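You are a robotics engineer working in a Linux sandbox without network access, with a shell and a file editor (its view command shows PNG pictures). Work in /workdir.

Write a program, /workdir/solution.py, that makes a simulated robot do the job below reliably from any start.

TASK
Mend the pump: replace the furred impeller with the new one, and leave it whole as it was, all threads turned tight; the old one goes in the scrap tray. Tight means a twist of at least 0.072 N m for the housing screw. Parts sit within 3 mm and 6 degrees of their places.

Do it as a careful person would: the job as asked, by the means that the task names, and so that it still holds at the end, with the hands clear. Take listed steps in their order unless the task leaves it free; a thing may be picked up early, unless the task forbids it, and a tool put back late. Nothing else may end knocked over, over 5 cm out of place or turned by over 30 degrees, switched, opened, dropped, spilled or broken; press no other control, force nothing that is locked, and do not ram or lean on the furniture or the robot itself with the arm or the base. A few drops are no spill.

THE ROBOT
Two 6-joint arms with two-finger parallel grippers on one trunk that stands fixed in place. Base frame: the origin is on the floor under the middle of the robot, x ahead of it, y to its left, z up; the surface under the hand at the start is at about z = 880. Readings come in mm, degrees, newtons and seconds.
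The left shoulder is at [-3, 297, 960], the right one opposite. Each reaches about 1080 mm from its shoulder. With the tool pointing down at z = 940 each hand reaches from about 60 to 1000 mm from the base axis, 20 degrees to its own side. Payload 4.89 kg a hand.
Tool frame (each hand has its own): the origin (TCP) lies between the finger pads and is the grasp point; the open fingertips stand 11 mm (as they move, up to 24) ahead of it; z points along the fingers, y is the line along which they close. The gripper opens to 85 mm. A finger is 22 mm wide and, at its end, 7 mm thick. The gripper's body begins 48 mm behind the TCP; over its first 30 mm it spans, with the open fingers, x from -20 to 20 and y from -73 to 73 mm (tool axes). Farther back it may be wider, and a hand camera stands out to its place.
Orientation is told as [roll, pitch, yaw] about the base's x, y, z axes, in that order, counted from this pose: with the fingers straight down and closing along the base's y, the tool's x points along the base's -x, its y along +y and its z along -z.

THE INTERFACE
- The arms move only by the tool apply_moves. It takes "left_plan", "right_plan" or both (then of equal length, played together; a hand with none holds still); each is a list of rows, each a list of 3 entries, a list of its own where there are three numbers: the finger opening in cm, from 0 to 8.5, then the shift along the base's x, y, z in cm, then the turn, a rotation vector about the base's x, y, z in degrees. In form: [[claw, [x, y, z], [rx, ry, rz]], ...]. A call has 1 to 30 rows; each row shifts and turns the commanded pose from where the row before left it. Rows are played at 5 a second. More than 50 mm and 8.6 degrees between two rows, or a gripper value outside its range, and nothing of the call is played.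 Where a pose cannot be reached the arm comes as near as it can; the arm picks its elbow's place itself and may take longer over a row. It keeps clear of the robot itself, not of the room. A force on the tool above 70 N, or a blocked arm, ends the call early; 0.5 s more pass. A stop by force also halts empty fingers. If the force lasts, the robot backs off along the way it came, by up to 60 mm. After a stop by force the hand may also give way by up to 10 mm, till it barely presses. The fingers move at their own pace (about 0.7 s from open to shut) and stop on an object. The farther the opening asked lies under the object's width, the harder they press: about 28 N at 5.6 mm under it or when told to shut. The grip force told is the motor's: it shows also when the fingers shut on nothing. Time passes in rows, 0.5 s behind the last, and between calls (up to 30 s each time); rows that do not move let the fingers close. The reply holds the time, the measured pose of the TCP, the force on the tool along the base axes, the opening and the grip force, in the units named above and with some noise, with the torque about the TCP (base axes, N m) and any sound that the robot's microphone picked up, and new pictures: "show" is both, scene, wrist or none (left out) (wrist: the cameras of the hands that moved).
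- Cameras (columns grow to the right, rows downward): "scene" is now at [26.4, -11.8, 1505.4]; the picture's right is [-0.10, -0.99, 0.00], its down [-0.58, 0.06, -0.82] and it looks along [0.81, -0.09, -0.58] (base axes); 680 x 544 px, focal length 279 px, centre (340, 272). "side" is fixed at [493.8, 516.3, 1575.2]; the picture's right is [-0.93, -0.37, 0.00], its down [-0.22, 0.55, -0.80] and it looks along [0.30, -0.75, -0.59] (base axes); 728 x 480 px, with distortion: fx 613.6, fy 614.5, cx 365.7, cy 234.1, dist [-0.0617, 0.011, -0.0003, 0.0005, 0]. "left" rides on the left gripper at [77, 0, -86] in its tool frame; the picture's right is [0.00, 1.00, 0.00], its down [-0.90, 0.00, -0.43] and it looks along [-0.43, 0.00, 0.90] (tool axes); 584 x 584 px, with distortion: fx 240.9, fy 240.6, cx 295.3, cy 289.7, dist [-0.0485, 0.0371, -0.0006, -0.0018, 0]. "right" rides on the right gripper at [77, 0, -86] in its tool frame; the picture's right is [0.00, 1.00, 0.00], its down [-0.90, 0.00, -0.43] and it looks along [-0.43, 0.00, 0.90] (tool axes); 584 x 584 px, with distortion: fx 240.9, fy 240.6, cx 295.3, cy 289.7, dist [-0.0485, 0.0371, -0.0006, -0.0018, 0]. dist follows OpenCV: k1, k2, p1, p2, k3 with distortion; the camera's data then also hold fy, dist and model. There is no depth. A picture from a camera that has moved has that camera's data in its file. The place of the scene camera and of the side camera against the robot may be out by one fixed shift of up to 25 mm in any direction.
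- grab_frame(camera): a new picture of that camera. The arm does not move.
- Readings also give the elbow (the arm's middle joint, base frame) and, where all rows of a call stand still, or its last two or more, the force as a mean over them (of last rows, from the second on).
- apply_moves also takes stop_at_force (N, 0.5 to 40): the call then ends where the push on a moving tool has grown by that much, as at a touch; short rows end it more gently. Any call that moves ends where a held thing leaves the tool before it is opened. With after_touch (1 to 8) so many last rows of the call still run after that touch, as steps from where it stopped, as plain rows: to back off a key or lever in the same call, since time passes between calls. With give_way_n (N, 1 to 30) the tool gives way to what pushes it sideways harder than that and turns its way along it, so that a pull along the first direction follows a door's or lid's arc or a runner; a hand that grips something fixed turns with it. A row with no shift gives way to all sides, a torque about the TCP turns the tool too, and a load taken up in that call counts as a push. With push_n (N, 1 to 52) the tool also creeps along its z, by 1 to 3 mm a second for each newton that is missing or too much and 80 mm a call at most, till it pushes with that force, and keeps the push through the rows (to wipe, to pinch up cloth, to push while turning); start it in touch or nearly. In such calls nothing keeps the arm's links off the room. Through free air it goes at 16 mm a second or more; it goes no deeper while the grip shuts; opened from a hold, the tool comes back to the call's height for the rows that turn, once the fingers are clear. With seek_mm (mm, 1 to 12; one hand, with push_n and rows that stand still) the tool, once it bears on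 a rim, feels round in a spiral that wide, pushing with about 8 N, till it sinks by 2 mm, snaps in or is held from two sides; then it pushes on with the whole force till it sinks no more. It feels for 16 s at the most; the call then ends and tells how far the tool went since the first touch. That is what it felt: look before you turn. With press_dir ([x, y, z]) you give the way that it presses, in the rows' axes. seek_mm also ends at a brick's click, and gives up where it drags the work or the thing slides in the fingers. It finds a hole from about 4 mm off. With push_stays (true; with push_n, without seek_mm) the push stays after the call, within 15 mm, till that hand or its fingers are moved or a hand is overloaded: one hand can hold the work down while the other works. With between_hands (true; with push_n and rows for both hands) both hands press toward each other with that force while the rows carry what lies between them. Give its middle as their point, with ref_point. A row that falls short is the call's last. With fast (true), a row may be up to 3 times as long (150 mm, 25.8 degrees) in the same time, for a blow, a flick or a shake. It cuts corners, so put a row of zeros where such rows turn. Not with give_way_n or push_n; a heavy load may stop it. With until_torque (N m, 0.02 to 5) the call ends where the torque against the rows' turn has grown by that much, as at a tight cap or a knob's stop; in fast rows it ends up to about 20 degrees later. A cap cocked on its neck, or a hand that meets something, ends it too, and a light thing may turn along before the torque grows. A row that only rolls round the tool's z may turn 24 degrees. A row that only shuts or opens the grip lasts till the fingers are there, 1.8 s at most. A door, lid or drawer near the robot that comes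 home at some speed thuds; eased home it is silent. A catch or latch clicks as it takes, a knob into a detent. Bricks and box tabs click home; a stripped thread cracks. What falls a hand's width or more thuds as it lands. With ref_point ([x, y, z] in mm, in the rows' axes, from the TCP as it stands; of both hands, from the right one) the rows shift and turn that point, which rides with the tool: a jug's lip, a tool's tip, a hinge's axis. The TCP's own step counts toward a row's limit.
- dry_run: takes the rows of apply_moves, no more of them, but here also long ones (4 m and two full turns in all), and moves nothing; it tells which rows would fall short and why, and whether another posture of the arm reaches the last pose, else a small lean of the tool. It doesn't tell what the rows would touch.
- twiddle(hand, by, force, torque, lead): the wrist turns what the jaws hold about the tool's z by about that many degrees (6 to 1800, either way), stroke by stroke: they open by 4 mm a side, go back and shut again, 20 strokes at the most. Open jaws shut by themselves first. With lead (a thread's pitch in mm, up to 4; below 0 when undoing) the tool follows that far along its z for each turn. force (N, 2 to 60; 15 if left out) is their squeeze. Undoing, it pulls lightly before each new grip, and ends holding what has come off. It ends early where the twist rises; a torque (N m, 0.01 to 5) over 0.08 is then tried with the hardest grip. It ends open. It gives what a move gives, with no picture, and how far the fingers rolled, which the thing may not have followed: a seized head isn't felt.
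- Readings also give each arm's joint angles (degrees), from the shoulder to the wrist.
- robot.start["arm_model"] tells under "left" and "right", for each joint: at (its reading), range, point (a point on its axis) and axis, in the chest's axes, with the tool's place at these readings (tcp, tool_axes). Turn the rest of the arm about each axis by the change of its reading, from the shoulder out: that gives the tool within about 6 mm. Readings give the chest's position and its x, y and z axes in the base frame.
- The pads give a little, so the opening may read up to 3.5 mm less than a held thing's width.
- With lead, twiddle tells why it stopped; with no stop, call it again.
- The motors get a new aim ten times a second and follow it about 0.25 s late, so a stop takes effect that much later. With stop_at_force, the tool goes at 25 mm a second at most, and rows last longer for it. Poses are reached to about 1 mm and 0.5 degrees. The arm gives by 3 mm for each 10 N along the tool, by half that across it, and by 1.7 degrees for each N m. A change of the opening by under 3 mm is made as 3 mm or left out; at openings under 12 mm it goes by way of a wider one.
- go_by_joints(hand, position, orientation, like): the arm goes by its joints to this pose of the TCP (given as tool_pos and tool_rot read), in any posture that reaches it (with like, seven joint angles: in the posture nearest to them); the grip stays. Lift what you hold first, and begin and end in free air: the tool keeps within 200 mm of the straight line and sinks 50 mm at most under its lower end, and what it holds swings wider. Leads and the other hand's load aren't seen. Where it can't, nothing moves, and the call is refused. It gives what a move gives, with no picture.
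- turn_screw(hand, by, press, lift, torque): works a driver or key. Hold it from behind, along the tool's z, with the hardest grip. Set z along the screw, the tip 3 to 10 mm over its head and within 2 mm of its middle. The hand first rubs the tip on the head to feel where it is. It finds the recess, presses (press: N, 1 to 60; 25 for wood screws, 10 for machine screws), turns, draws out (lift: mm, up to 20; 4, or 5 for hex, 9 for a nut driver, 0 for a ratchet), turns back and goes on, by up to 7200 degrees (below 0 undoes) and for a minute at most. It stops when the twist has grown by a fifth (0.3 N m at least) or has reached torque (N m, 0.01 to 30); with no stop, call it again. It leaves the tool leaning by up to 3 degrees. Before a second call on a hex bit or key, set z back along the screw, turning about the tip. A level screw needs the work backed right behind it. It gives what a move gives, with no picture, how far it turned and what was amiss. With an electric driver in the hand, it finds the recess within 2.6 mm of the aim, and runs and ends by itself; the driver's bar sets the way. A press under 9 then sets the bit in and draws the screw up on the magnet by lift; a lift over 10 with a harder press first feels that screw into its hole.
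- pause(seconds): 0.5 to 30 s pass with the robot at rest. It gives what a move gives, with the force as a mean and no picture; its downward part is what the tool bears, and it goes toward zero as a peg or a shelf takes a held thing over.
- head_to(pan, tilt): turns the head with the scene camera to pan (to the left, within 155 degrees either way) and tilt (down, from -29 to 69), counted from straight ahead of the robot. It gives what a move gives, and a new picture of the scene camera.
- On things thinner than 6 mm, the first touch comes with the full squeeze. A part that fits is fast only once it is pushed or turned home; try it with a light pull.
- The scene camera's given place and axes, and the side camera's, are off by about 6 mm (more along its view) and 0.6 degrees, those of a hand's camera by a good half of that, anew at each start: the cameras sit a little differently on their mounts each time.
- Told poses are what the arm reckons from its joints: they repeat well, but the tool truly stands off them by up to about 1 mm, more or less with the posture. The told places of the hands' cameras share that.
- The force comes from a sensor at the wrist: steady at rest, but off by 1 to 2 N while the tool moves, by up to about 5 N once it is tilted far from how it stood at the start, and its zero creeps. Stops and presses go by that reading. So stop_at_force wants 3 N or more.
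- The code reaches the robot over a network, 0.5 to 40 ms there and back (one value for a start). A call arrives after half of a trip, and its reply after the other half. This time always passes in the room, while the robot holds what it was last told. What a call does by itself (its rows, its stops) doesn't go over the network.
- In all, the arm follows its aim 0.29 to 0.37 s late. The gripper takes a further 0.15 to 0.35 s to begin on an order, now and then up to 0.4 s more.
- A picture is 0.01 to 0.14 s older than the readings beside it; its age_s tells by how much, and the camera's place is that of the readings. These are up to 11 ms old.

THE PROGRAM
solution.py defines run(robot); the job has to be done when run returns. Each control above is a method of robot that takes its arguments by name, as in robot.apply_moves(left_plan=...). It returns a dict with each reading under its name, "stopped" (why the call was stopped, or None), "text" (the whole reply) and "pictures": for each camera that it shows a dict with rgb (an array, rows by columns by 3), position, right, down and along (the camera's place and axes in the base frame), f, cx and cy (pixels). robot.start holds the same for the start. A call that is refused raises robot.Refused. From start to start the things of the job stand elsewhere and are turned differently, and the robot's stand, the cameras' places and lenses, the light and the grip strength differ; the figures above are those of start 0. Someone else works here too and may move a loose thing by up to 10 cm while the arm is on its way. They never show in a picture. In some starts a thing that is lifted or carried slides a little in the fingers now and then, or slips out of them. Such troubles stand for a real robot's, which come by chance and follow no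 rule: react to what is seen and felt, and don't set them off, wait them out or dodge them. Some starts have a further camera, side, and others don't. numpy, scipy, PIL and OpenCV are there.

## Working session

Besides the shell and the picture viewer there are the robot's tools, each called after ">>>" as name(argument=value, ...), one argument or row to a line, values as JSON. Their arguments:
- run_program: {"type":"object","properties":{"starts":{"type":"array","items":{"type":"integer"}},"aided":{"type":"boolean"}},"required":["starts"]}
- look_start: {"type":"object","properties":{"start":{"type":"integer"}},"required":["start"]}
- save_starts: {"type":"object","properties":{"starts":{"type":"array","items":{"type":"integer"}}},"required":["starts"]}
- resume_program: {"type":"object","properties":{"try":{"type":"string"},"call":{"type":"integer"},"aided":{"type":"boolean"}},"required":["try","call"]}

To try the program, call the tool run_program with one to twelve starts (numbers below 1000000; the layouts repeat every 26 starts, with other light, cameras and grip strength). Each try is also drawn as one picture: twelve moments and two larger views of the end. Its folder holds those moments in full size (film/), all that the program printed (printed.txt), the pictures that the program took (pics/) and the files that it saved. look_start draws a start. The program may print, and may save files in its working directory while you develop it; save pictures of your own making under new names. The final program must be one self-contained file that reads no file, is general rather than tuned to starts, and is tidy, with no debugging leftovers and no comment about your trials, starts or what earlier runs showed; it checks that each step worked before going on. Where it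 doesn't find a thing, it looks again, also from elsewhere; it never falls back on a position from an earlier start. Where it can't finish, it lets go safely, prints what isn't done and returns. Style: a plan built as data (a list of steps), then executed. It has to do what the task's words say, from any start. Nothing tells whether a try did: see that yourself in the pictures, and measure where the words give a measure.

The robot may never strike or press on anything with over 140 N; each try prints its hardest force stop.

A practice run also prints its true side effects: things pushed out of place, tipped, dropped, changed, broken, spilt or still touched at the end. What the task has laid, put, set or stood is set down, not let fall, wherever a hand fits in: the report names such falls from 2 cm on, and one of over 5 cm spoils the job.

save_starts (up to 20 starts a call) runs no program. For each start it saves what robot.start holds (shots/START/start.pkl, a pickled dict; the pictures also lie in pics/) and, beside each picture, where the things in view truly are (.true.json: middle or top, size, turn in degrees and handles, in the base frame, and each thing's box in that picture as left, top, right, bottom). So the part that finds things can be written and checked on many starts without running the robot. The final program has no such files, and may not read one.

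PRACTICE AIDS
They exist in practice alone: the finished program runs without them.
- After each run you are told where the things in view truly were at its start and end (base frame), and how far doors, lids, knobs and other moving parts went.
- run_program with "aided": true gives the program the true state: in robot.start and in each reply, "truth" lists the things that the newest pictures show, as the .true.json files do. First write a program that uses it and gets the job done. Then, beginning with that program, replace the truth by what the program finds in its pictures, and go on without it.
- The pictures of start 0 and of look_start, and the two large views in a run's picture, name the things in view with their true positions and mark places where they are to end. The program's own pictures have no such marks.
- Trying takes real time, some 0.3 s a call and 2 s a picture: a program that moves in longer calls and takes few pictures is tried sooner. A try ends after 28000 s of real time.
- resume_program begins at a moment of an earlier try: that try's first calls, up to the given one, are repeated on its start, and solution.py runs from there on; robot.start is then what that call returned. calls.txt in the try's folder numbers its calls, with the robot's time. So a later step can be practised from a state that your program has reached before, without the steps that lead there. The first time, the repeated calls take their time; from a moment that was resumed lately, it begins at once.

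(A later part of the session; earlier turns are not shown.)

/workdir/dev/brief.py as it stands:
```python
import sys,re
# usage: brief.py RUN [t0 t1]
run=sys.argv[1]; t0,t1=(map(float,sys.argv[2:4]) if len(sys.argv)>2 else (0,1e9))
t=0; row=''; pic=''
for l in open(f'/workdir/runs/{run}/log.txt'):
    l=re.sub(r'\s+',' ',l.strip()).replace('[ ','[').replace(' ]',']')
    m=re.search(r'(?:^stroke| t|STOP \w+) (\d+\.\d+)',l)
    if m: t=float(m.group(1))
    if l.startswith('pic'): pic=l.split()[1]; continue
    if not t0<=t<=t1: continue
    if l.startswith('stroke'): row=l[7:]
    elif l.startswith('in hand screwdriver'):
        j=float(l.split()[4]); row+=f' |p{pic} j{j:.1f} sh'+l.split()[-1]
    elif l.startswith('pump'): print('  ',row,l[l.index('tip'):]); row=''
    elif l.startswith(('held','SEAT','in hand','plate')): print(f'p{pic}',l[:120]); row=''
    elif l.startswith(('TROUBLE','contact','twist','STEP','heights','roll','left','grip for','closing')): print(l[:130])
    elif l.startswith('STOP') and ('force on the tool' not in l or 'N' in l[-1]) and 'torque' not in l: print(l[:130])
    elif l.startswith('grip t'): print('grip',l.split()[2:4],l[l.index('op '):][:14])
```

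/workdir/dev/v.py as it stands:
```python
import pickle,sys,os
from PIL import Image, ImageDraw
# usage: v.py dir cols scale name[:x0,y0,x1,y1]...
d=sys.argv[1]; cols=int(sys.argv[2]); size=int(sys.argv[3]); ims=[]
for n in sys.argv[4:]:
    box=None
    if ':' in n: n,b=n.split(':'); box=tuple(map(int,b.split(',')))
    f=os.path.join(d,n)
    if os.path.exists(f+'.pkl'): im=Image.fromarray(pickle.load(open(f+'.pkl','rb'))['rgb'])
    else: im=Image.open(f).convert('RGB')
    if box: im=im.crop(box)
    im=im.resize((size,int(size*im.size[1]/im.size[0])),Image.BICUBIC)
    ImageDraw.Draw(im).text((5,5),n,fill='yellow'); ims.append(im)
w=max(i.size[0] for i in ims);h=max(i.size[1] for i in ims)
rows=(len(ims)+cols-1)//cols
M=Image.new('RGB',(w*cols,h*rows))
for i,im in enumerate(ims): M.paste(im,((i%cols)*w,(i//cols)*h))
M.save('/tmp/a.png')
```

View /tmp/a.png

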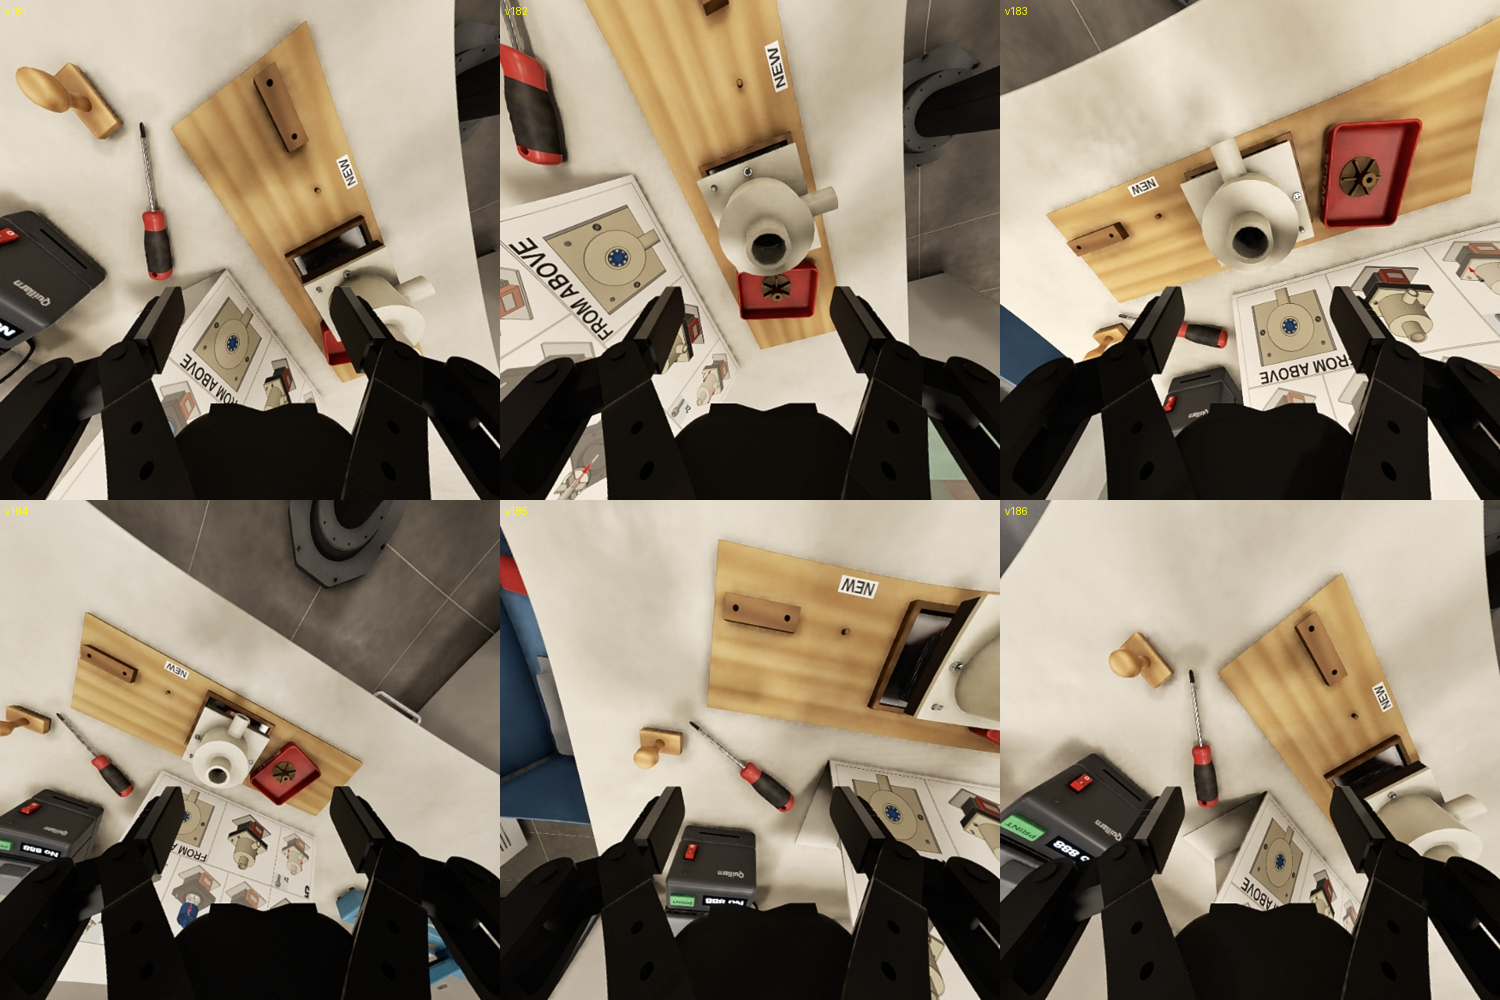

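```bash
cd /workdir && python3 dev/brief.py 020_start16 | cut -c1-125 | grep -v -E "^closing|twist|grip for|^left"
```

```text
STEP find the pump t 0.0
STEP calibrate the helper's camera t 3.3
STEP calibrate the main hand's camera t 17.8
STEP note the places t 30.9
STEP undo the left screw t 30.9
grip ['78.5', 'right'] op 27.3 21.9 J
p10 held right [-87.44 -0.25 12.8] [117.04 0.27 15.22] moved [-0.76 -0.58 1.85] 0.5
grip ['100.1', 'left'] op 29.1 21.7 J
p12 held left [3.62 0.45 -39.38] [-3.74 -1.22 164.98] moved [-4.69 -0.53 0.04] 0.42
p14 held left [0.55 0.37 -38.44] [0.6 -0.78 166.06] moved [4.34 0.44 1.08] 0.49
grip ['128.5', 'right'] op 27.3 21.6 J
p16 held right [-86.59 0.67 5.25] [117.91 -0.82 5.92] moved [0.09 -0.7 0.07] 0.43
grip ['150.8', 'left'] op 29.1 22.2 J
p18 held left [-0.61 0.3 -40.09] [0.31 -0.49 164.4] moved [0.43 0.09 0.37] 0.47
    |p19 j1.2 sh0.79 tip [0.31 -0.49 164.4]
    |p20 j0.8 sh0.61 tip [0.31 -0.49 164.4]
contact [0.73 48.26 7.23]
   180.5 [0.61 0.01 6.85] [-0.2 1. 7.4] -0.02 29.1 |p21 j0.4 sh0.66 tip [0.31 -0.49 164.4]
   189.0 [-0.02 0.1 7.44] [-0.2 1.1 6.4] -0.02 29.1 |p22 j0.7 sh0.67 tip [0.31 -0.49 164.4]
   197.6 [0.11 0.2 7.75] [-0.6 0.6 5.5] -0.0 29.1 |p23 j0.3 sh0.72 tip [0.31 -0.49 164.4]
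   206.3 [0.39 0.11 8.44] [0. 0.4 5.3] -0.0 29.1 |p24 j1.7 sh0.65 tip [0.31 -0.1 162.77]
contact [0.25 48.09 7.97]
   217.0 [-0.06 0.15 8.47] [0.1 0.5 9.9] -0.01 29.1 |p25 j0.7 sh0.68 tip [0.31 -0.1 162.77]
   229.1 [0.07 0.12 8.98] [0.3 0.3 6.] -0.01 29.1 |p26 j0.2 sh0.65 tip [0.31 -0.1 162.77]
   241.3 [0.05 0.03 9.59] [0.7 -0.3 6.] -0.02 29.1 |p27 j0.7 sh0.68 tip [0.31 -0.1 162.77]
   251.1 [-0.23 0.05 10.18] [0.1 -0.3 5.9] -0.03 29.1 |p28 j2.7 sh0.62 tip [1.01 -0.05 160.2]
contact [-0.33 48.25 9.94]
   263.3 [0.43 0.61 8.26] [-0.7 0.1 7.] -0.01 28.9 |p29 j0.7 sh0.66 tip [1.01 -0.05 160.2]
heights [6.85 7.44 7.75 8.47 8.98 9.59 8.26]
TROUBLE the screw does not come up t 272.8
STEP undo the left screw t 277.9
p31 held left [-0.56 0.1 -47.42] [2.09 -0.4 157.06] moved [1.08 -0.35 -3.14] 0.39
p33 held left [-0.5 0.27 -47.23] [1.9 -0.29 157.26] moved [-0.19 0.11 0.2] 0.38
grip ['306.7', 'right'] op 27.3 21.4 J
p35 held right [-85.54 0.34 3.61] [118.94 -0.36 6.09] moved [0.15 -0.66 0.19] 0.48
grip ['330.0', 'left'] op 29.1 21.7 J
p37 held left [0.82 0.66 -39.45] [-0.46 -1.67 165.03] moved [-0.17 -0.71 1.07] 0.41
    |p38 j1.3 sh0.78 tip [-0.46 -1.67 165.03]
    |p39 j0.8 sh0.57 tip [-0.46 -1.67 165.03]
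contact [-0.89 48.52 11.29]
   359.8 [0.36 0.57 11.13] [0.7 0.2 8.5] -0.01 29.1 |p40 j0.2 sh0.63 tip [-0.46 -1.67 165.03]
   368.3 [1. 0.81 11.25] [0. -0.1 4.3] 0.0 29.1 |p41 j0.2 sh0.59 tip [-0.46 -1.67 165.03]
   377.1 [0.8 0.34 11.13] [-0.3 0.3 6.8] -0.02 29.1 |p42 j0.3 sh0.68 tip [-0.46 -1.67 165.03]
   385.7 [0.95 0.82 11.14] [-0.2 0.4 6.1] -0.0 29.1 |p43 j0.1 sh0.76 tip [-0.46 -1.67 165.03]
heights [11.13 11.25 11.13 11.14]
STEP undo the right screw t 397.7
p45 held left [0.5 1.05 -39.77] [-0.39 -2.51 164.69] moved [0.07 -0.83 -0.34] 0.4
    |p46 j1.7 sh0.59 tip [0.64 -1.16 164.75]
    |p47 j0.5 sh0.55 tip [0.64 -1.16 164.75]
contact [1.4 -47.52 7.66]
   428.6 [0.91 -0.22 7.11] [0.1 -0.6 6.5] -0.02 29.1 |p48 j1.1 sh0.54 tip [0.64 -1.16 164.75]
   437.1 [0.87 0.17 7.64] [-0.6 0.6 6.8] -0.04 29.1 |p49 j3.7 sh0.59 tip [-1.38 -0.91 161.64]
contact [0.65 -47.42 8.74]
   448.8 [1.17 -0.35 8.62] [0.2 -0.2 6.9] -0.03 29.1 |p50 j4.5 sh0.63 tip [2.79 -0.93 163.35]
contact [0.11 -47.98 6.14]
   460.3 [1.51 -0.36 6.16] [0.7 0.4 8.] -0.03 28.9 |p51 j0.1 sh0.63 tip [2.79 -0.93 163.35]
   469.2 [1.66 -0.32 6.86] [0.5 0.8 5.3] -0.01 28.9 |p52 j2.9 sh0.67 tip [2.1 -1.12 160.6]
contact [0.19 -47.27 7.81]
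   482.0 [1.4 -0.07 7.67] [-0.2 0.4 6.1] -0.03 28.9 |p53 j0.4 sh0.59 tip [2.1 -1.12 160.6]
   494.2 [0.86 -0.54 8.24] [1. -0.1 4.9] -0.01 28.9 |p54 j1.0 sh0.62 tip [2.1 -1.12 160.6]
   506.4 [1.23 -0.34 8.66] [0.8 0. 5.1] -0.01 28.9 |p55 j4.9 sh0.56 tip [5.96 -0.65 163.54]
contact [0.93 -47.55 6.05]
   521.3 [1.13 0.18 3.99] [0.3 -0.2 3.8] -0.01 28.9 |p56 j3.1 sh0.45 tip [3.07 -0.18 164.7]
TROUBLE the screwdriver's tip has not met the screw t 534.9
STEP undo the right screw t 539.8
p58 held left [2.65 0.34 -48.26] [-3.28 -0.81 156.15] moved [-6.35 -0.63 -8.55] 0.54
p60 held left [3.02 0.59 -48.31] [-3.44 -0.95 156.08] moved [-0.16 -0.14 -0.08] 0.57
grip ['563.3', 'right'] op 26.8 21.4 J
p62 held right [-85.57 1.06 5.5] [118.92 -0.5 5.91] moved [0.37 -0.22 0.47] 0.49
grip ['585.3', 'left'] op 29.1 21.7 J
p64 held left [-4.76 0.13 -39.69] [5.12 -1.24 164.57] moved [5.96 -0.6 -0.06] 0.35
p66 held left [-0.5 0.12 -39.54] [-0.7 -0.16 164.96] moved [-5.81 1.08 0.4] 0.38
grip ['614.4', 'right'] op 26.8 22.0 J
p68 held right [-85.6 0.17 3.96] [118.9 0.06 5.23] moved [-0.02 0.01 0.88] 0.54
grip ['633.1', 'left'] op 29.1 21.7 J
p70 held left [0.31 -1.2 -49.89] [1.72 -1.48 154.6] moved [0.29 -0.13 -9.13] 0.44
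p72 held left [-0.22 0.61 -40.18] [1.86 -1.54 164.3] moved [0.14 -0.06 9.7] 0.41
grip ['661.4', 'right'] op 27.3 21.5 J
p74 held right [-85.82 0.69 6.64] [118.67 -0.87 6.94] moved [-0.02 -0.22 0.84] 0.49
grip ['683.8', 'left'] op 29.1 21.7 J
TROUBLE the screwdriver does not sit straight in the hand t 688.1
STEP undo the right screw t 693.2
p76 held left [0.18 0.15 -40.43] [-1.86 -0.69 164.06] moved [-1.58 0.01 0.1] 0.48
    |p77 j2.8 sh0.53 tip [0.02 -0.21 162.1]
    |p78 j0.9 sh0.65 tip [0.02 -0.21 162.1]
contact [0.01 -48.36 11.94]
   720.0 [1.06 -1.1 12.07] [-0.6 -0.1 6.3] -0.03 29.1 |p79 j0.2 sh0.6 tip [0.02 -0.21 162.1]
   728.5 [0.88 -0.73 11.83] [-0.6 0.8 4.8] -0.0 29.1 |p80 j0.2 sh0.63 tip [0.02 -0.21 162.1]
   737.0 [1.27 -0.76 12.05] [-1.2 0. 4.8] 0.02 29.1 |p81 j0.3 sh0.67 tip [0.02 -0.21 162.1]
   745.6 [1.3 -0.73 12.03] [-0.2 -0.8 5.7] -0.02 29.1 |p82 j0.5 sh0.63 tip [0.02 -0.21 162.1]
heights [12.07 11.83 12.05 12.03]
STEP take off the housing t 756.7
p84 held left [-0.63 0.25 -41.51] [-0.01 -0.47 162.99] moved [-0.03 -0.26 0.89] 0.4
grip ['777.3', 'right'] op 27.3 21.8 J
grip ['801.0', 'left'] op 31.7 22.0 J
p89 in hand housing jump 1.15 [0.38 -0.08 -0.59] 0.66
STEP take off the strainer t 825.7
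grip ['842.2', 'left'] op 16.1 21.5 J
p95 in hand strainer jump 1.01 [0.38 0.13 0.92] 0.68
STEP put the furred impeller in the scrap tray t 862.7
grip ['876.1', 'left'] op 15.1 21.4 J
p101 in hand furred impeller jump 0.89 [-0.02 0.16 0.87] 0.56
STEP fit the new impeller t 896.4
p104 plate [795.56 30.43 954.48] -0.04 0.56
grip ['916.6', 'left'] op 16.1 22.3 J
p108 in hand new impeller jump 1.39 [0.77 -0.16 -0.18] 0.63
p110 plate [795.31 30.11 954.48] 0.23 0.62
p110 SEAT new impeller [0.08 -0.53 1.64] -0.04 0.18 0.95
STEP fit the strainer t 940.8
grip ['954.8', 'left'] op 16.1 21.8 J
p114 in hand strainer jump 0.31 [-0. -0.18 0.21] 0.76
p116 plate [795.5 30.05 954.48] 0.13 0.54
p116 SEAT strainer [-0.58 -0.49 1.27] 0.4 0.43 0.87
STEP fit the housing t 980.0
grip ['994.5', 'left'] op 31.7 21.9 J
p120 in hand housing jump 1.03 [-0.24 -0.13 0.42] 0.71
STOP left 1016.0 stopped in row 2 (left hand): it sank and bears again, or is held from two sides; the commanded pose is now 
p122 SEAT housing [-0.27 -0. 0.29] -0.4 0.09 0.79
STEP tighten the left screw t 1025.5
p124 held right [-86.7 0.19 3.79] [117.79 -0.2 5.3] moved [-0.85 -0.75 0.83] 0.49
grip ['1048.0', 'left'] op 29.1 21.7 J
p126 held left [0.46 -0.25 -48.36] [-0.93 -2.39 156.12] moved [0.42 -0.19 -8.15] 0.44
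p128 held left [0.17 -1.58 -49.95] [-1.05 -1.63 154.55] moved [-0.11 0.76 -1.58] 0.41
grip ['1076.8', 'right'] op 29.9 21.2 J
p130 held right [-75.83 0.38 5.91] [128.67 -0.7 7.38] moved [10.18 -0.89 1.38] 0.56
grip ['1096.1', 'left'] op 29.1 22.0 J
p132 held left [0.66 -0.9 -47.7] [-0.35 -0.72 156.79] moved [-0.31 0.62 -6.87] 0.44
p134 held left [0.81 -1.78 -48.86] [-0.23 -0.7 155.64] moved [0.12 0.01 -1.16] 0.38
grip ['1124.0', 'right'] op 29.1 22.3 J
p136 held right [-78. 0.64 5.57] [126.49 -0.77 7.56] moved [7.98 -0.35 1.67] 0.48
grip ['1145.6', 'left'] op 29.1 21.3 J
TROUBLE the screwdriver does not sit straight in the hand t 1149.7
STEP tighten the left screw t 1154.8
p138 held left [-0.32 0.39 -38.87] [-0.34 0.48 165.63] moved [0.04 1.15 1.52] 0.36
    |p139 j0.7 sh0.79 tip [-0.34 0.48 165.63]
    |p140 j1.0 sh0.63 tip [-0.34 0.48 165.63]
contact [0. 47.28 11.02]
   1182.8 [-0.77 -0.19 10.52] [-0.5 -0.8 8.2] -0.01 29.1 |p141 j0.5 sh0.6 tip [-0.34 0.48 165.63]
   1191.4 [-0.42 0.31 9.92] [-1.1 -0.5 5.1] 0.01 29.1 |p142 j0.3 sh0.52 tip [-0.34 0.48 165.63]
   1199.9 [-0.75 0.16 9.32] [-1. -1.1 5.4] 0.02 29.1 |p143 j0.3 sh0.59 tip [-0.34 0.48 165.63]
   1208.4 [-0.74 -0.11 8.82] [-0.9 -0.6 4.1] -0.0 29.1 |p144 j0.3 sh0.57 tip [-0.34 0.48 165.63]
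   1216.9 [-0.44 -0.06 8.02] [-1. 0. 4.8] 0.01 29.1 |p145 j0.7 sh0.59 tip [-0.34 0.48 165.63]
   1228.6 [-0.85 -0.04 7.32] [-1.1 -1.2 5.9] 0.01 29.1 |p146 j0.4 sh0.55 tip [-0.34 0.48 165.63]
   1242.1 [-0.57 0.02 6.83] [-0.9 0.3 6.7] 0.0 29.1 |p147 j0.7 sh0.57 tip [-0.34 0.48 165.63]
   1253.8 [-0.35 0.44 6.12] [0. -0.3 4.8] 0.06 29.1 |p148 j2.6 sh0.49 tip [-0.52 -0.08 163.12]
contact [-0.8 47.79 5.62]
   1262.2 [-0.33 -0.2 4.65] [-1.4 -0.5 0.8] -0.09 29.1 |p149 j1.2 sh0.55 tip [-0.52 -0.08 163.12]
STEP tighten the right screw t 1280.7
p151 held left [-0.06 -1.08 -49.57] [-0.19 -0.83 154.93] moved [0.33 -0.75 -8.19] 0.4
p153 held left [-0.28 -1.8 -50.75] [-0.31 -0.69 153.74] moved [-0.12 0.14 -1.19] 0.43
grip ['1308.4', 'right'] op 28.9 21.6 J
p155 held right [-80.43 0.63 5.91] [124.06 -0.96 7.69] moved [6.76 -0.29 2.01] 0.55
grip ['1327.9', 'left'] op 29.1 21.3 J
TROUBLE the screwdriver is not to be made out in the hand t 1336.0
STEP tighten the right screw t 1343.6
p159 held left [-0.26 0.23 -38.74] [-0.66 -0.11 165.76] moved [-0.82 0.27 1.85] 0.46
STOP left 1357.0 stopped in row 8 (left hand): the held thing left the tool; the commanded pose is now the measured one
TROUBLE the screwdriver has slipped out of the left hand t 1357.0
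STEP tighten the right screw t 1366.8
TROUBLE the screwdriver is not to be found t 1576.4
STEP tighten the right screw t 1576.4
TROUBLE the screwdriver is not to be found t 1868.2
STEP tighten the right screw t 1868.2
TROUBLE the screwdriver is not to be found t 2073.1
```

```bash
cd /workdir && python3 dev/brief.py 020_start21 | cut -c1-125 | grep -v -E "^closing|twist|grip for|^left"
```

```text
STEP find the pump t 0.0
STEP calibrate the helper's camera t 3.9
STEP calibrate the main hand's camera t 18.4
STEP note the places t 32.2
STEP undo the left screw t 32.2
grip ['76.5', 'right'] op 33.7 25.5 J
p10 held right [-41.78 -0.23 13.2] [162.71 0.05 11.43] moved [0.48 -0.45 -1.17] 0.57
grip ['96.2', 'left'] op 27.2 25.4 J
p12 held left [-85.71 -0.89 5.4] [118.78 -0.05 4.87] moved [-0.12 0.57 -0.14] 0.54
grip ['120.2', 'right'] op 29.2 26.1 J
p14 held right [-0.94 -0.61 -40.42] [0.39 -0.12 164.08] moved [-0.03 -0.71 -0.04] 0.63
    |p15 j0.7 sh0.84 tip [0.39 -0.12 164.08]
    |p16 j0.9 sh0.47 tip [0.39 -0.12 164.08]
contact [-0.04 48.19 7.95]
   148.4 [-0.36 0.94 7.22] [0.3 0.1 7.5] -0.03 29.2 |p17 j0.8 sh0.53 tip [0.39 -0.12 164.08]
   158.1 [-0.34 0.71 8.01] [-0.4 -0.6 7.7] -0.02 29.2 |p18 j0.6 sh0.44 tip [0.39 -0.12 164.08]
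   166.6 [-0.37 0.75 8.32] [-0.7 -0.3 7.9] -0.02 29.2 |p19 j1.8 sh0.5 tip [1.15 -0.23 165.65]
contact [-0.03 47.8 7.57]
   177.9 [-2.82 0.19 7.63] [-1.9 0. 9.3] 0.02 29.2 |p20 j3.7 sh0.55 tip [4.58 -0.07 164.32]
contact [0.01 48.62 7.6]
   190.8 [-0.06 1.05 7.1] [0.2 0.8 7.1] -0.01 29.2 |p21 j0.3 sh0.48 tip [4.58 -0.07 164.32]
   199.8 [0.09 0.84 8.02] [0.5 0.6 6.5] -0.02 29.2 |p22 j0.3 sh0.5 tip [4.58 -0.07 164.32]
   208.6 [0.16 0.92 8.39] [0.6 0.2 5.9] 0.0 29.2 |p23 j4.1 sh0.44 tip [4.59 -0.02 168.43]
TROUBLE the screwdriver's tip has not met the screw t 220.0
STEP undo the left screw t 225.0
p25 held right [0.69 -0.68 -45.24] [13.14 -0.34 158.88] moved [8.55 -0.32 -9.54] 0.71
p27 held right [0.39 -0.65 -45.39] [13.07 -0.33 158.71] moved [-0.06 0.01 -0.17] 0.66
grip ['249.0', 'left'] op 27.5 25.2 J
p29 held left [-86.7 -0.08 5.7] [117.79 -0.43 6.28] moved [-0.11 0.46 0.79] 0.55
grip ['269.0', 'right'] op 29.2 25.8 J
p31 held right [0.16 0.05 -41.03] [1.1 -1.01 163.47] moved [0.08 -0.97 0.25] 0.63
    |p32 j6.5 sh0.68 tip [7.14 0.4 165.15]
TROUBLE the screwdriver has slid too far in the grip t 292.0
STEP undo the left screw t 297.0
p34 held right [1.08 -0.65 -43.78] [8.81 -0.21 160.58] moved [1.67 -0.6 -4.57] 0.68
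p36 held right [0.92 -0.66 -43.56] [8.91 -0.31 160.78] moved [0.1 -0.1 0.21] 0.62
grip ['321.1', 'left'] op 27.2 25.4 J
p38 held left [-85.99 -0.09 6.05] [118.51 0.01 6.58] moved [0.25 0.57 0.61] 0.61
grip ['342.5', 'right'] op 29.2 25.3 J
p40 held right [1.8 -0.87 -40.21] [-0.82 0.29 164.27] moved [-0.16 -0.38 0.14] 0.52
    |p41 j0.5 sh0.86 tip [-0.82 0.29 164.27]
    |p42 j2.4 sh0.52 tip [-2.26 -1.57 163.69]
contact [-0.04 48.59 14.21]
   372.2 [1.29 1.31 12.53] [0.8 -0.6 8.1] -0.01 29.2 |p43 j3.4 sh0.45 tip [-5.61 -2.2 163.39]
TROUBLE the screwdriver has slid too far in the grip t 382.2
STEP undo the left screw t 387.2
p45 held right [3.22 -0.45 -42.25] [3.71 -0.35 162.25] moved [9.32 1.86 -1.15] 0.62
p47 held right [3.01 -0.2 -42.77] [3.39 -0.56 161.73] moved [-0.32 -0.21 -0.52] 0.57
grip ['411.6', 'left'] op 27.5 25.8 J
p49 held left [-85.89 -0.37 5.69] [118.61 -0.47 7.06] moved [0.6 -0.46 1.46] 0.55
grip ['431.2', 'right'] op 29.2 25.6 J
p51 held right [-0.87 -0.57 -40.45] [0.81 -0.18 164.04] moved [0.35 -0.47 -0.04] 0.63
    |p52 j1.0 sh0.87 tip [0.81 -0.18 164.04]
    |p53 j2.6 sh0.5 tip [-0.81 -2.18 163.86]
contact [0.01 47.72 13.85]
   461.1 [0.13 2.75 11.55] [-0.3 2.4 4.6] 0.01 29.2 |p54 j2.2 sh0.6 tip [-2.95 -2.5 164.09]
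contact [-0.35 48.15 13.68]
   472.1 [0.92 2.59 11.45] [0.1 1.3 5.8] -0.01 29.2 |p55 j3.3 sh0.55 tip [-6.2 -2.19 164.08]
TROUBLE the screwdriver has slid too far in the grip t 482.0
STEP undo the left screw t 487.1
p57 held right [0.92 -0.46 -42.25] [-0.06 -0.28 162.24] moved [6.13 1.91 -1.84] 0.57
    |p58 j1.1 sh0.84 tip [-0.06 -0.28 162.24]
    |p59 j1.6 sh0.43 tip [-0.83 1.06 162.53]
contact [0.53 47.5 12.16]
   514.6 [-0.62 0.6 11.32] [-1.1 -1.3 8.1] 0.0 29.2 |p60 j0.5 sh0.56 tip [-0.83 1.06 162.53]
   523.1 [-0.74 0.24 11.22] [-1. -1.2 6.6] 0.02 29.2 |p61 j0.3 sh0.49 tip [-0.83 1.06 162.53]
   531.5 [-0.86 0.16 11.13] [-0.6 -0.7 6.1] 0.0 29.2 |p62 j0.2 sh0.54 tip [-0.83 1.06 162.53]
   540.0 [-0.76 -0.08 11.15] [-0.8 -0.7 7.1] 0.01 29.2 |p63 j0.4 sh0.55 tip [-0.83 1.06 162.53]
heights [11.32 11.22 11.13 11.15]
STEP undo the right screw t 550.7
p65 held right [0.9 -0.57 -42.26] [-0.26 -0.32 162.23] moved [0.57 -1.38 -0.3] 0.6
    |p66 j3.6 sh0.76 tip [2.91 -0.06 160.58]
    |p67 j1.0 sh0.62 tip [2.91 -0.06 160.58]
contact [-0.03 -47.43 6.79]
   577.8 [0.49 -0.09 6.09] [1. 0. 8.7] -0.03 28.9 |p68 j1.0 sh0.68 tip [2.91 -0.06 160.58]
   588.6 [0.33 -0.29 6.58] [0.1 0.2 7.9] -0.0 28.9 |p69 j1.7 sh0.6 tip [1.25 -0.35 161.]
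contact [-0.77 -48.25 6.69]
   600.0 [-0.45 0.69 6.91] [0.4 -0.2 8.6] -0.01 28.9 |p70 j1.4 sh0.66 tip [1.25 -0.35 161.]
   611.1 [-0.09 0.04 7.21] [0.9 0.4 6.9] -0.01 28.9 |p71 j0.2 sh0.66 tip [1.25 -0.35 161.]
   619.5 [0.54 -0.15 7.91] [0.1 0. 6.4] -0.02 28.9 |p72 j2.5 sh0.66 tip [-1.12 -0.79 161.46]
contact [-1.7 -48.46 8.86]
   631.9 [-0.57 0.74 7.94] [-0.8 1.1 6.4] -0.01 28.9 |p73 j0.7 sh0.61 tip [-1.12 -0.79 161.46]
   640.3 [0.33 -0.02 8.64] [-0.2 0.8 8.8] 0.0 28.9 |p74 j0.9 sh0.68 tip [-1.12 -0.79 161.46]
   648.7 [0.16 -0.01 9.2] [-0.5 0.3 8.] -0.01 28.9 |p75 j0.3 sh0.7 tip [-1.12 -0.79 161.46]
   658.3 [-0.16 0.21 9.03] [-0.5 0.3 5.4] -0.01 28.9 |p76 j0.5 sh0.65 tip [-1.12 -0.79 161.46]
   666.8 [-0.16 -0.13 9.22] [0.8 0.2 5.9] -0.02 28.9 |p77 j3.2 sh0.61 tip [1.89 -0.75 160.43]
contact [-0.32 -47.85 8.21]
   678.4 [-0.13 0.12 7.11] [0.8 0. 7.1] -0.02 28.9 |p78 j1.3 sh0.69 tip [1.89 -0.75 160.43]
heights [6.09 6.91 7.21 7.94 8.64 9.2 9.03 7.11]
TROUBLE the screw does not come up t 687.8
STEP undo the right screw t 692.8
p80 held right [1.84 -0.54 -48.65] [1.64 -0.49 155.85] moved [-0.26 0.26 -4.57] 0.56
p82 held right [1.81 0.36 -48.6] [1.4 -1.76 155.88] moved [-0.24 -1.27 0.03] 0.6
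grip ['716.5', 'left'] op 27.2 26.1 J
p84 held left [-86.3 -1.7 4.27] [118.17 1.27 6.6] moved [-0.14 0.66 0.25] 0.57
grip ['736.6', 'right'] op 29.2 26.3 J
p86 held right [-0.72 -0.56 -40.17] [1.17 -0.39 164.33] moved [0.55 -0.57 0.48] 0.65
    |p87 j0.5 sh0.8 tip [1.17 -0.39 164.33]
    |p88 j0.7 sh0.59 tip [1.17 -0.39 164.33]
contact [0.05 -47.84 11.6]
   766.6 [0.13 0.74 11.51] [-0.1 -0.2 9.1] -0.01 29.2 |p89 j0.5 sh0.71 tip [1.17 -0.39 164.33]
   777.4 [-0.2 0.5 11.69] [-0.7 0. 6.4] 0.01 29.2 |p90 j0.3 sh0.68 tip [1.17 -0.39 164.33]
   787.0 [-0.27 0.1 11.43] [-0.1 0.7 6.8] -0.02 29.2 |p91 j0.5 sh0.69 tip [1.17 -0.39 164.33]
   796.6 [-0.34 0.28 11.59] [0.4 -0.2 6.1] -0.03 29.2 |p92 j0.3 sh0.68 tip [1.17 -0.39 164.33]
heights [11.51 11.69 11.43 11.59]
STEP take off the housing t 808.2
STOP right 810.2 stopped in row 6 (right hand): the held thing left the tool; the commanded pose is now the measured one
TROUBLE the screwdriver has slipped out of the right hand t 810.2
STEP take off the housing t 819.4
grip ['835.8', 'right'] op 31.6 25.8 J
p97 in hand housing jump 0.85 [0.25 -0.03 -0.36] 0.77
STEP take off the strainer t 860.1
grip ['876.2', 'right'] op 16.0 25.7 J
p103 in hand strainer jump 1.43 [0.92 0.04 -1.09] 0.69
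STEP put the furred impeller in the scrap tray t 897.3
grip ['912.8', 'right'] op 15.6 25.7 J
p109 in hand furred impeller jump 1.47 [1.13 -0.02 0.95] 0.39
STEP fit the new impeller t 932.3
p112 plate [795.76 -20.19 955.38] 0.19 0.79
grip ['951.9', 'right'] op 15.0 25.9 J
p116 in hand new impeller jump 1.4 [0.73 -0.1 -0.26] 0.56
p118 plate [795.77 -20.15 955.38] 0.29 0.74
p118 SEAT new impeller [-0.63 0.25 0.62] -0.49 0.07 0.9
STEP fit the strainer t 975.2
grip ['987.9', 'right'] op 16.0 26.2 J
p122 in hand strainer jump 1.0 [0.69 -0.03 -0.72] 0.68
p124 plate [795.72 -20.28 955.38] 0.17 0.74
p124 SEAT strainer [-0.73 -0.12 0.85] 0.31 0.07 0.84
STEP fit the housing t 1012.7
grip ['1025.8', 'right'] op 31.6 25.3 J
p128 in hand housing jump 0.5 [0.07 -0.03 -0.12] 0.9
p130 SEAT housing [-0.01 -0.17 -0.23] 0.31 0.13 0.85
STEP tighten the left screw t 1054.2
grip ['1073.6', 'right'] op 31.6 26.0 J
p135 held right [-41.96 0.48 13.66] [162.53 -1.15 11.7] moved [0.03 -1.21 -1.16] 0.46
grip ['1096.9', 'left'] op 27.5 26.1 J
p137 held left [-84.76 -1.39 4.26] [119.72 1.17 5.19] moved [0.27 0.72 0.18] 0.58
grip ['1120.4', 'right'] op 33.3 25.7 J
p139 held right [-1.88 0.38 -40.1] [-0.05 -1.32 164.38] moved [0.83 -0.84 -0.05] 0.42
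    |p140 j0.6 sh0.72 tip [-0.05 -1.32 164.38]
    |p141 j1.1 sh0.65 tip [-0.05 -1.32 164.38]
contact [0.41 48.81 12.97]
   1158.1 [-0.16 0.68 11.02] [0.1 0.1 7.4] -0.02 33.3 |p142 j0.7 sh0.64 tip [-0.05 -1.32 164.38]
   1170.9 [0.08 0.89 10.55] [-0.9 -0.5 7.3] -0.02 33.3 |p143 j0.9 sh0.66 tip [-0.05 -1.32 164.38]
   1180.5 [-0.1 1.04 9.83] [-0.6 0.3 7.] -0.0 33.3 |p144 j0.9 sh0.66 tip [-0.05 -1.32 164.38]
   1189.3 [-0.34 1.08 9.02] [-0.4 0.2 6.4] 0.0 33.3 |p145 j0.5 sh0.68 tip [-0.05 -1.32 164.38]
   1197.8 [-0.22 1.3 8.65] [0. 0.5 6.2] 0.02 33.3 |p146 j0.4 sh0.68 tip [-0.05 -1.32 164.38]
   1209.4 [-0.41 1.03 7.9] [-0.2 0.4 7.6] -0.0 33.3 |p147 j0.7 sh0.68 tip [-0.05 -1.32 164.38]
   1221.0 [-0.04 1.07 7.15] [-0.5 -0.2 8.1] -0.01 33.3 |p148 j2.8 sh0.52 tip [2.62 -1.25 164.96]
contact [0.69 48.28 7.26]
   1235.5 [0.73 0.22 2.17] [0.3 0.3 0.3] -0.01 32.6 |p149 j1.3 sh0.56 tip [2.62 -1.25 164.96]
TROUBLE the screwdriver's tip has not met the screw t 1246.8
STEP tighten the left screw t 1252.0
p151 held right [-3.74 0.59 -42.42] [8.85 -0.31 161.69] moved [6.24 0.95 -3.27] 0.51
p153 held right [-3.74 0.69 -42.7] [8.54 -0.37 161.43] moved [-0.31 -0.06 -0.26] 0.5
grip ['1278.4', 'left'] op 26.5 25.5 J
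p155 held left [-85.7 -0.69 7.36] [118.79 0.6 5.47] moved [0.48 0.64 -0.01] 0.68
grip ['1298.7', 'right'] op 32.6 26.2 J
p157 held right [0.46 0.88 -39.65] [0.01 -1.73 164.84] moved [0.07 -2.31 0.37] 0.51
    |p158 j1.5 sh0.72 tip [-0.03 -0.26 164.76]
    |p159 j1.1 sh0.69 tip [-0.03 -0.26 164.76]
contact [0.05 48.54 8.46]
   1331.5 [0.43 1.19 6.89] [0. 0.3 6.9] -0.01 32.6 |p160 j0.8 sh0.71 tip [-0.03 -0.26 164.76]
   1338.8 [0.62 1.19 6.73] [0.2 0.1 2.1] -0.03 32.6 |p161 j0.3 sh0.66 tip [-0.03 -0.26 164.76]
STEP tighten the right screw t 1354.8
p163 held right [0.55 1.03 -39.94] [0.21 -1.68 164.54] moved [0.24 -1.42 -0.23] 0.47
    |p164 j3.3 sh0.62 tip [0.32 -0.4 161.51]
    |p165 j1.0 sh0.57 tip [0.32 -0.4 161.51]
contact [-0.64 -47.01 12.]
   1389.3 [-0.51 0.77 10.09] [0.1 0.1 6.6] -0.03 32.6 |p166 j0.4 sh0.57 tip [0.32 -0.4 161.51]
   1397.8 [-0.83 0.76 9.8] [-0.4 0.4 8.6] -0.02 32.6 |p167 j0.7 sh0.56 tip [0.32 -0.4 161.51]
   1407.7 [-0.25 0.8 8.98] [-0.2 -0.2 5.7] 0.01 32.6 |p168 j0.6 sh0.52 tip [0.32 -0.4 161.51]
   1416.1 [-0.37 1.05 8.17] [0. 0.4 5.4] 0.01 32.6 |p169 j0.6 sh0.57 tip [0.32 -0.4 161.51]
   1428.9 [-0.52 1.16 7.61] [-0.1 -0.2 7.2] -0.01 32.6 |p170 j0.6 sh0.57 tip [0.32 -0.4 161.51]
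   1441.7 [-0.3 0.96 6.99] [-1. -0.1 8.1] -0.0 32.6 |p171 j0.3 sh0.55 tip [0.32 -0.4 161.51]
   1453.3 [-0.64 0.59 6.4] [-0.4 0.4 6.8] -0.0 32.6 |p172 j0.3 sh0.56 tip [0.32 -0.4 161.51]
   1468.8 [-0.53 0.76 5.58] [-0.7 -0.3 8.3] 0.01 32.6 |p173 j0.3 sh0.58 tip [0.32 -0.4 161.51]
   1477.2 [-0.34 1.14 5.98] [0.2 -0.5 1.3] -0.01 32.6 |p174 j0.4 sh0.58 tip [0.32 -0.4 161.51]
STEP put the screwdriver back t 1498.2
p176 held right [0.53 2.27 -43.91] [0.32 -1.91 160.55] moved [-0. -1.51 -0.96] 0.49
grip ['1519.7', 'left'] op 25.8 25.8 J
p178 held left [-86.78 -1.27 8.28] [117.68 2.07 6.06] moved [0.13 1.48 -0.01] 0.62
grip ['1543.3', 'right'] op 33.7 25.6 J
roll -0.49
STEP clear the hands t 1562.0
```

```bash
cd /workdir && grep -n -B3 -A14 "STOP left 1357" runs/020_start16/log.txt | cut -c1-150; grep -n -A22 "STOP right 810.2" runs/020_start21/log.txt | grep -i driver| cut -c1-150; grep -E "^ *[0-9]+" runs/020_start16/calls.txt | awk '$0 ~ /135[0-9]\./' | cut -c1-400; ls runs/020_start16/film; python3 dev/v.py runs/020_start16 4 450 v069 v070 v071 v072 v078 v079 v158 v159 
```

```text
628-  pic 158 left
629-  pic 159 right
630-held left [ -0.26   0.23 -38.74] [ -0.66  -0.11 165.76] moved [-0.82  0.27  1.85] 0.46
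631:   STOP left 1357.0 stopped in row 8 (left hand): the held thing left the tool; the commanded pose is now the measured one
632-    T housing screw [796.0, 77.0, 957.0] 97.0 0 [949.0, 965.0]
633-    T housing screw [795.0, -19.0, 962.0] 126.0 0 [954.0, 970.0]
634-TROUBLE the screwdriver has slipped out of the left hand t 1357.0
635-    T new impeller [796.0, 29.0, 969.0] 30.0 0 [956.0, 983.0]
636-    T pump housing [786.0, 29.0, 998.0] -91.0 0 [956.0, 1040.0]
637-    T housing screw [796.0, 77.0, 957.0] 97.0 0 [949.0, 965.0]
638-    T housing screw [795.0, -19.0, 962.0] 126.0 0 [954.0, 970.0]
639-    T furred impeller [792.0, 167.0, 907.0] -67.0 0 [894.0, 921.0]
640-    T drainpump scrap None -96.0 None None
641-    T pump motor [795.0, 29.0, 934.0] -90.0 0 [890.0, 978.0]
642-    T drain pump job board [805.0, 30.0, 893.0] -90.0 0 [880.0, 906.0]
643-    T scrap tray [793.0, 168.0, 904.0] -96.0 0 [890.0, 918.0]
644-    T washed stamp [950.0, -310.0, 915.0] -90.0 0 [880.0, 950.0]
645-STEP tighten the right screw t 1366.8
434-TROUBLE the screwdriver has slipped out of the right hand t 810.2
443-    T cross screwdriver [678.0, 120.0, 897.0] 96.0 67 [866.0, 928.0]
666 1351.4 s apply_moves
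667 1354.6 s apply_moves
668 1357.0 s apply_moves
669 1357.0 s grab_frame
670 1357.0 s grab_frame
671 1359.9 s apply_moves
00_0s.png
01_76s.png
02_159s.png
03_260s.png
04_469s.png
05_659s.png
06_886s.png
07_1091s.png
08_1339s.png
09_1533s.png
10_1986s.png
11_2106s.png
```

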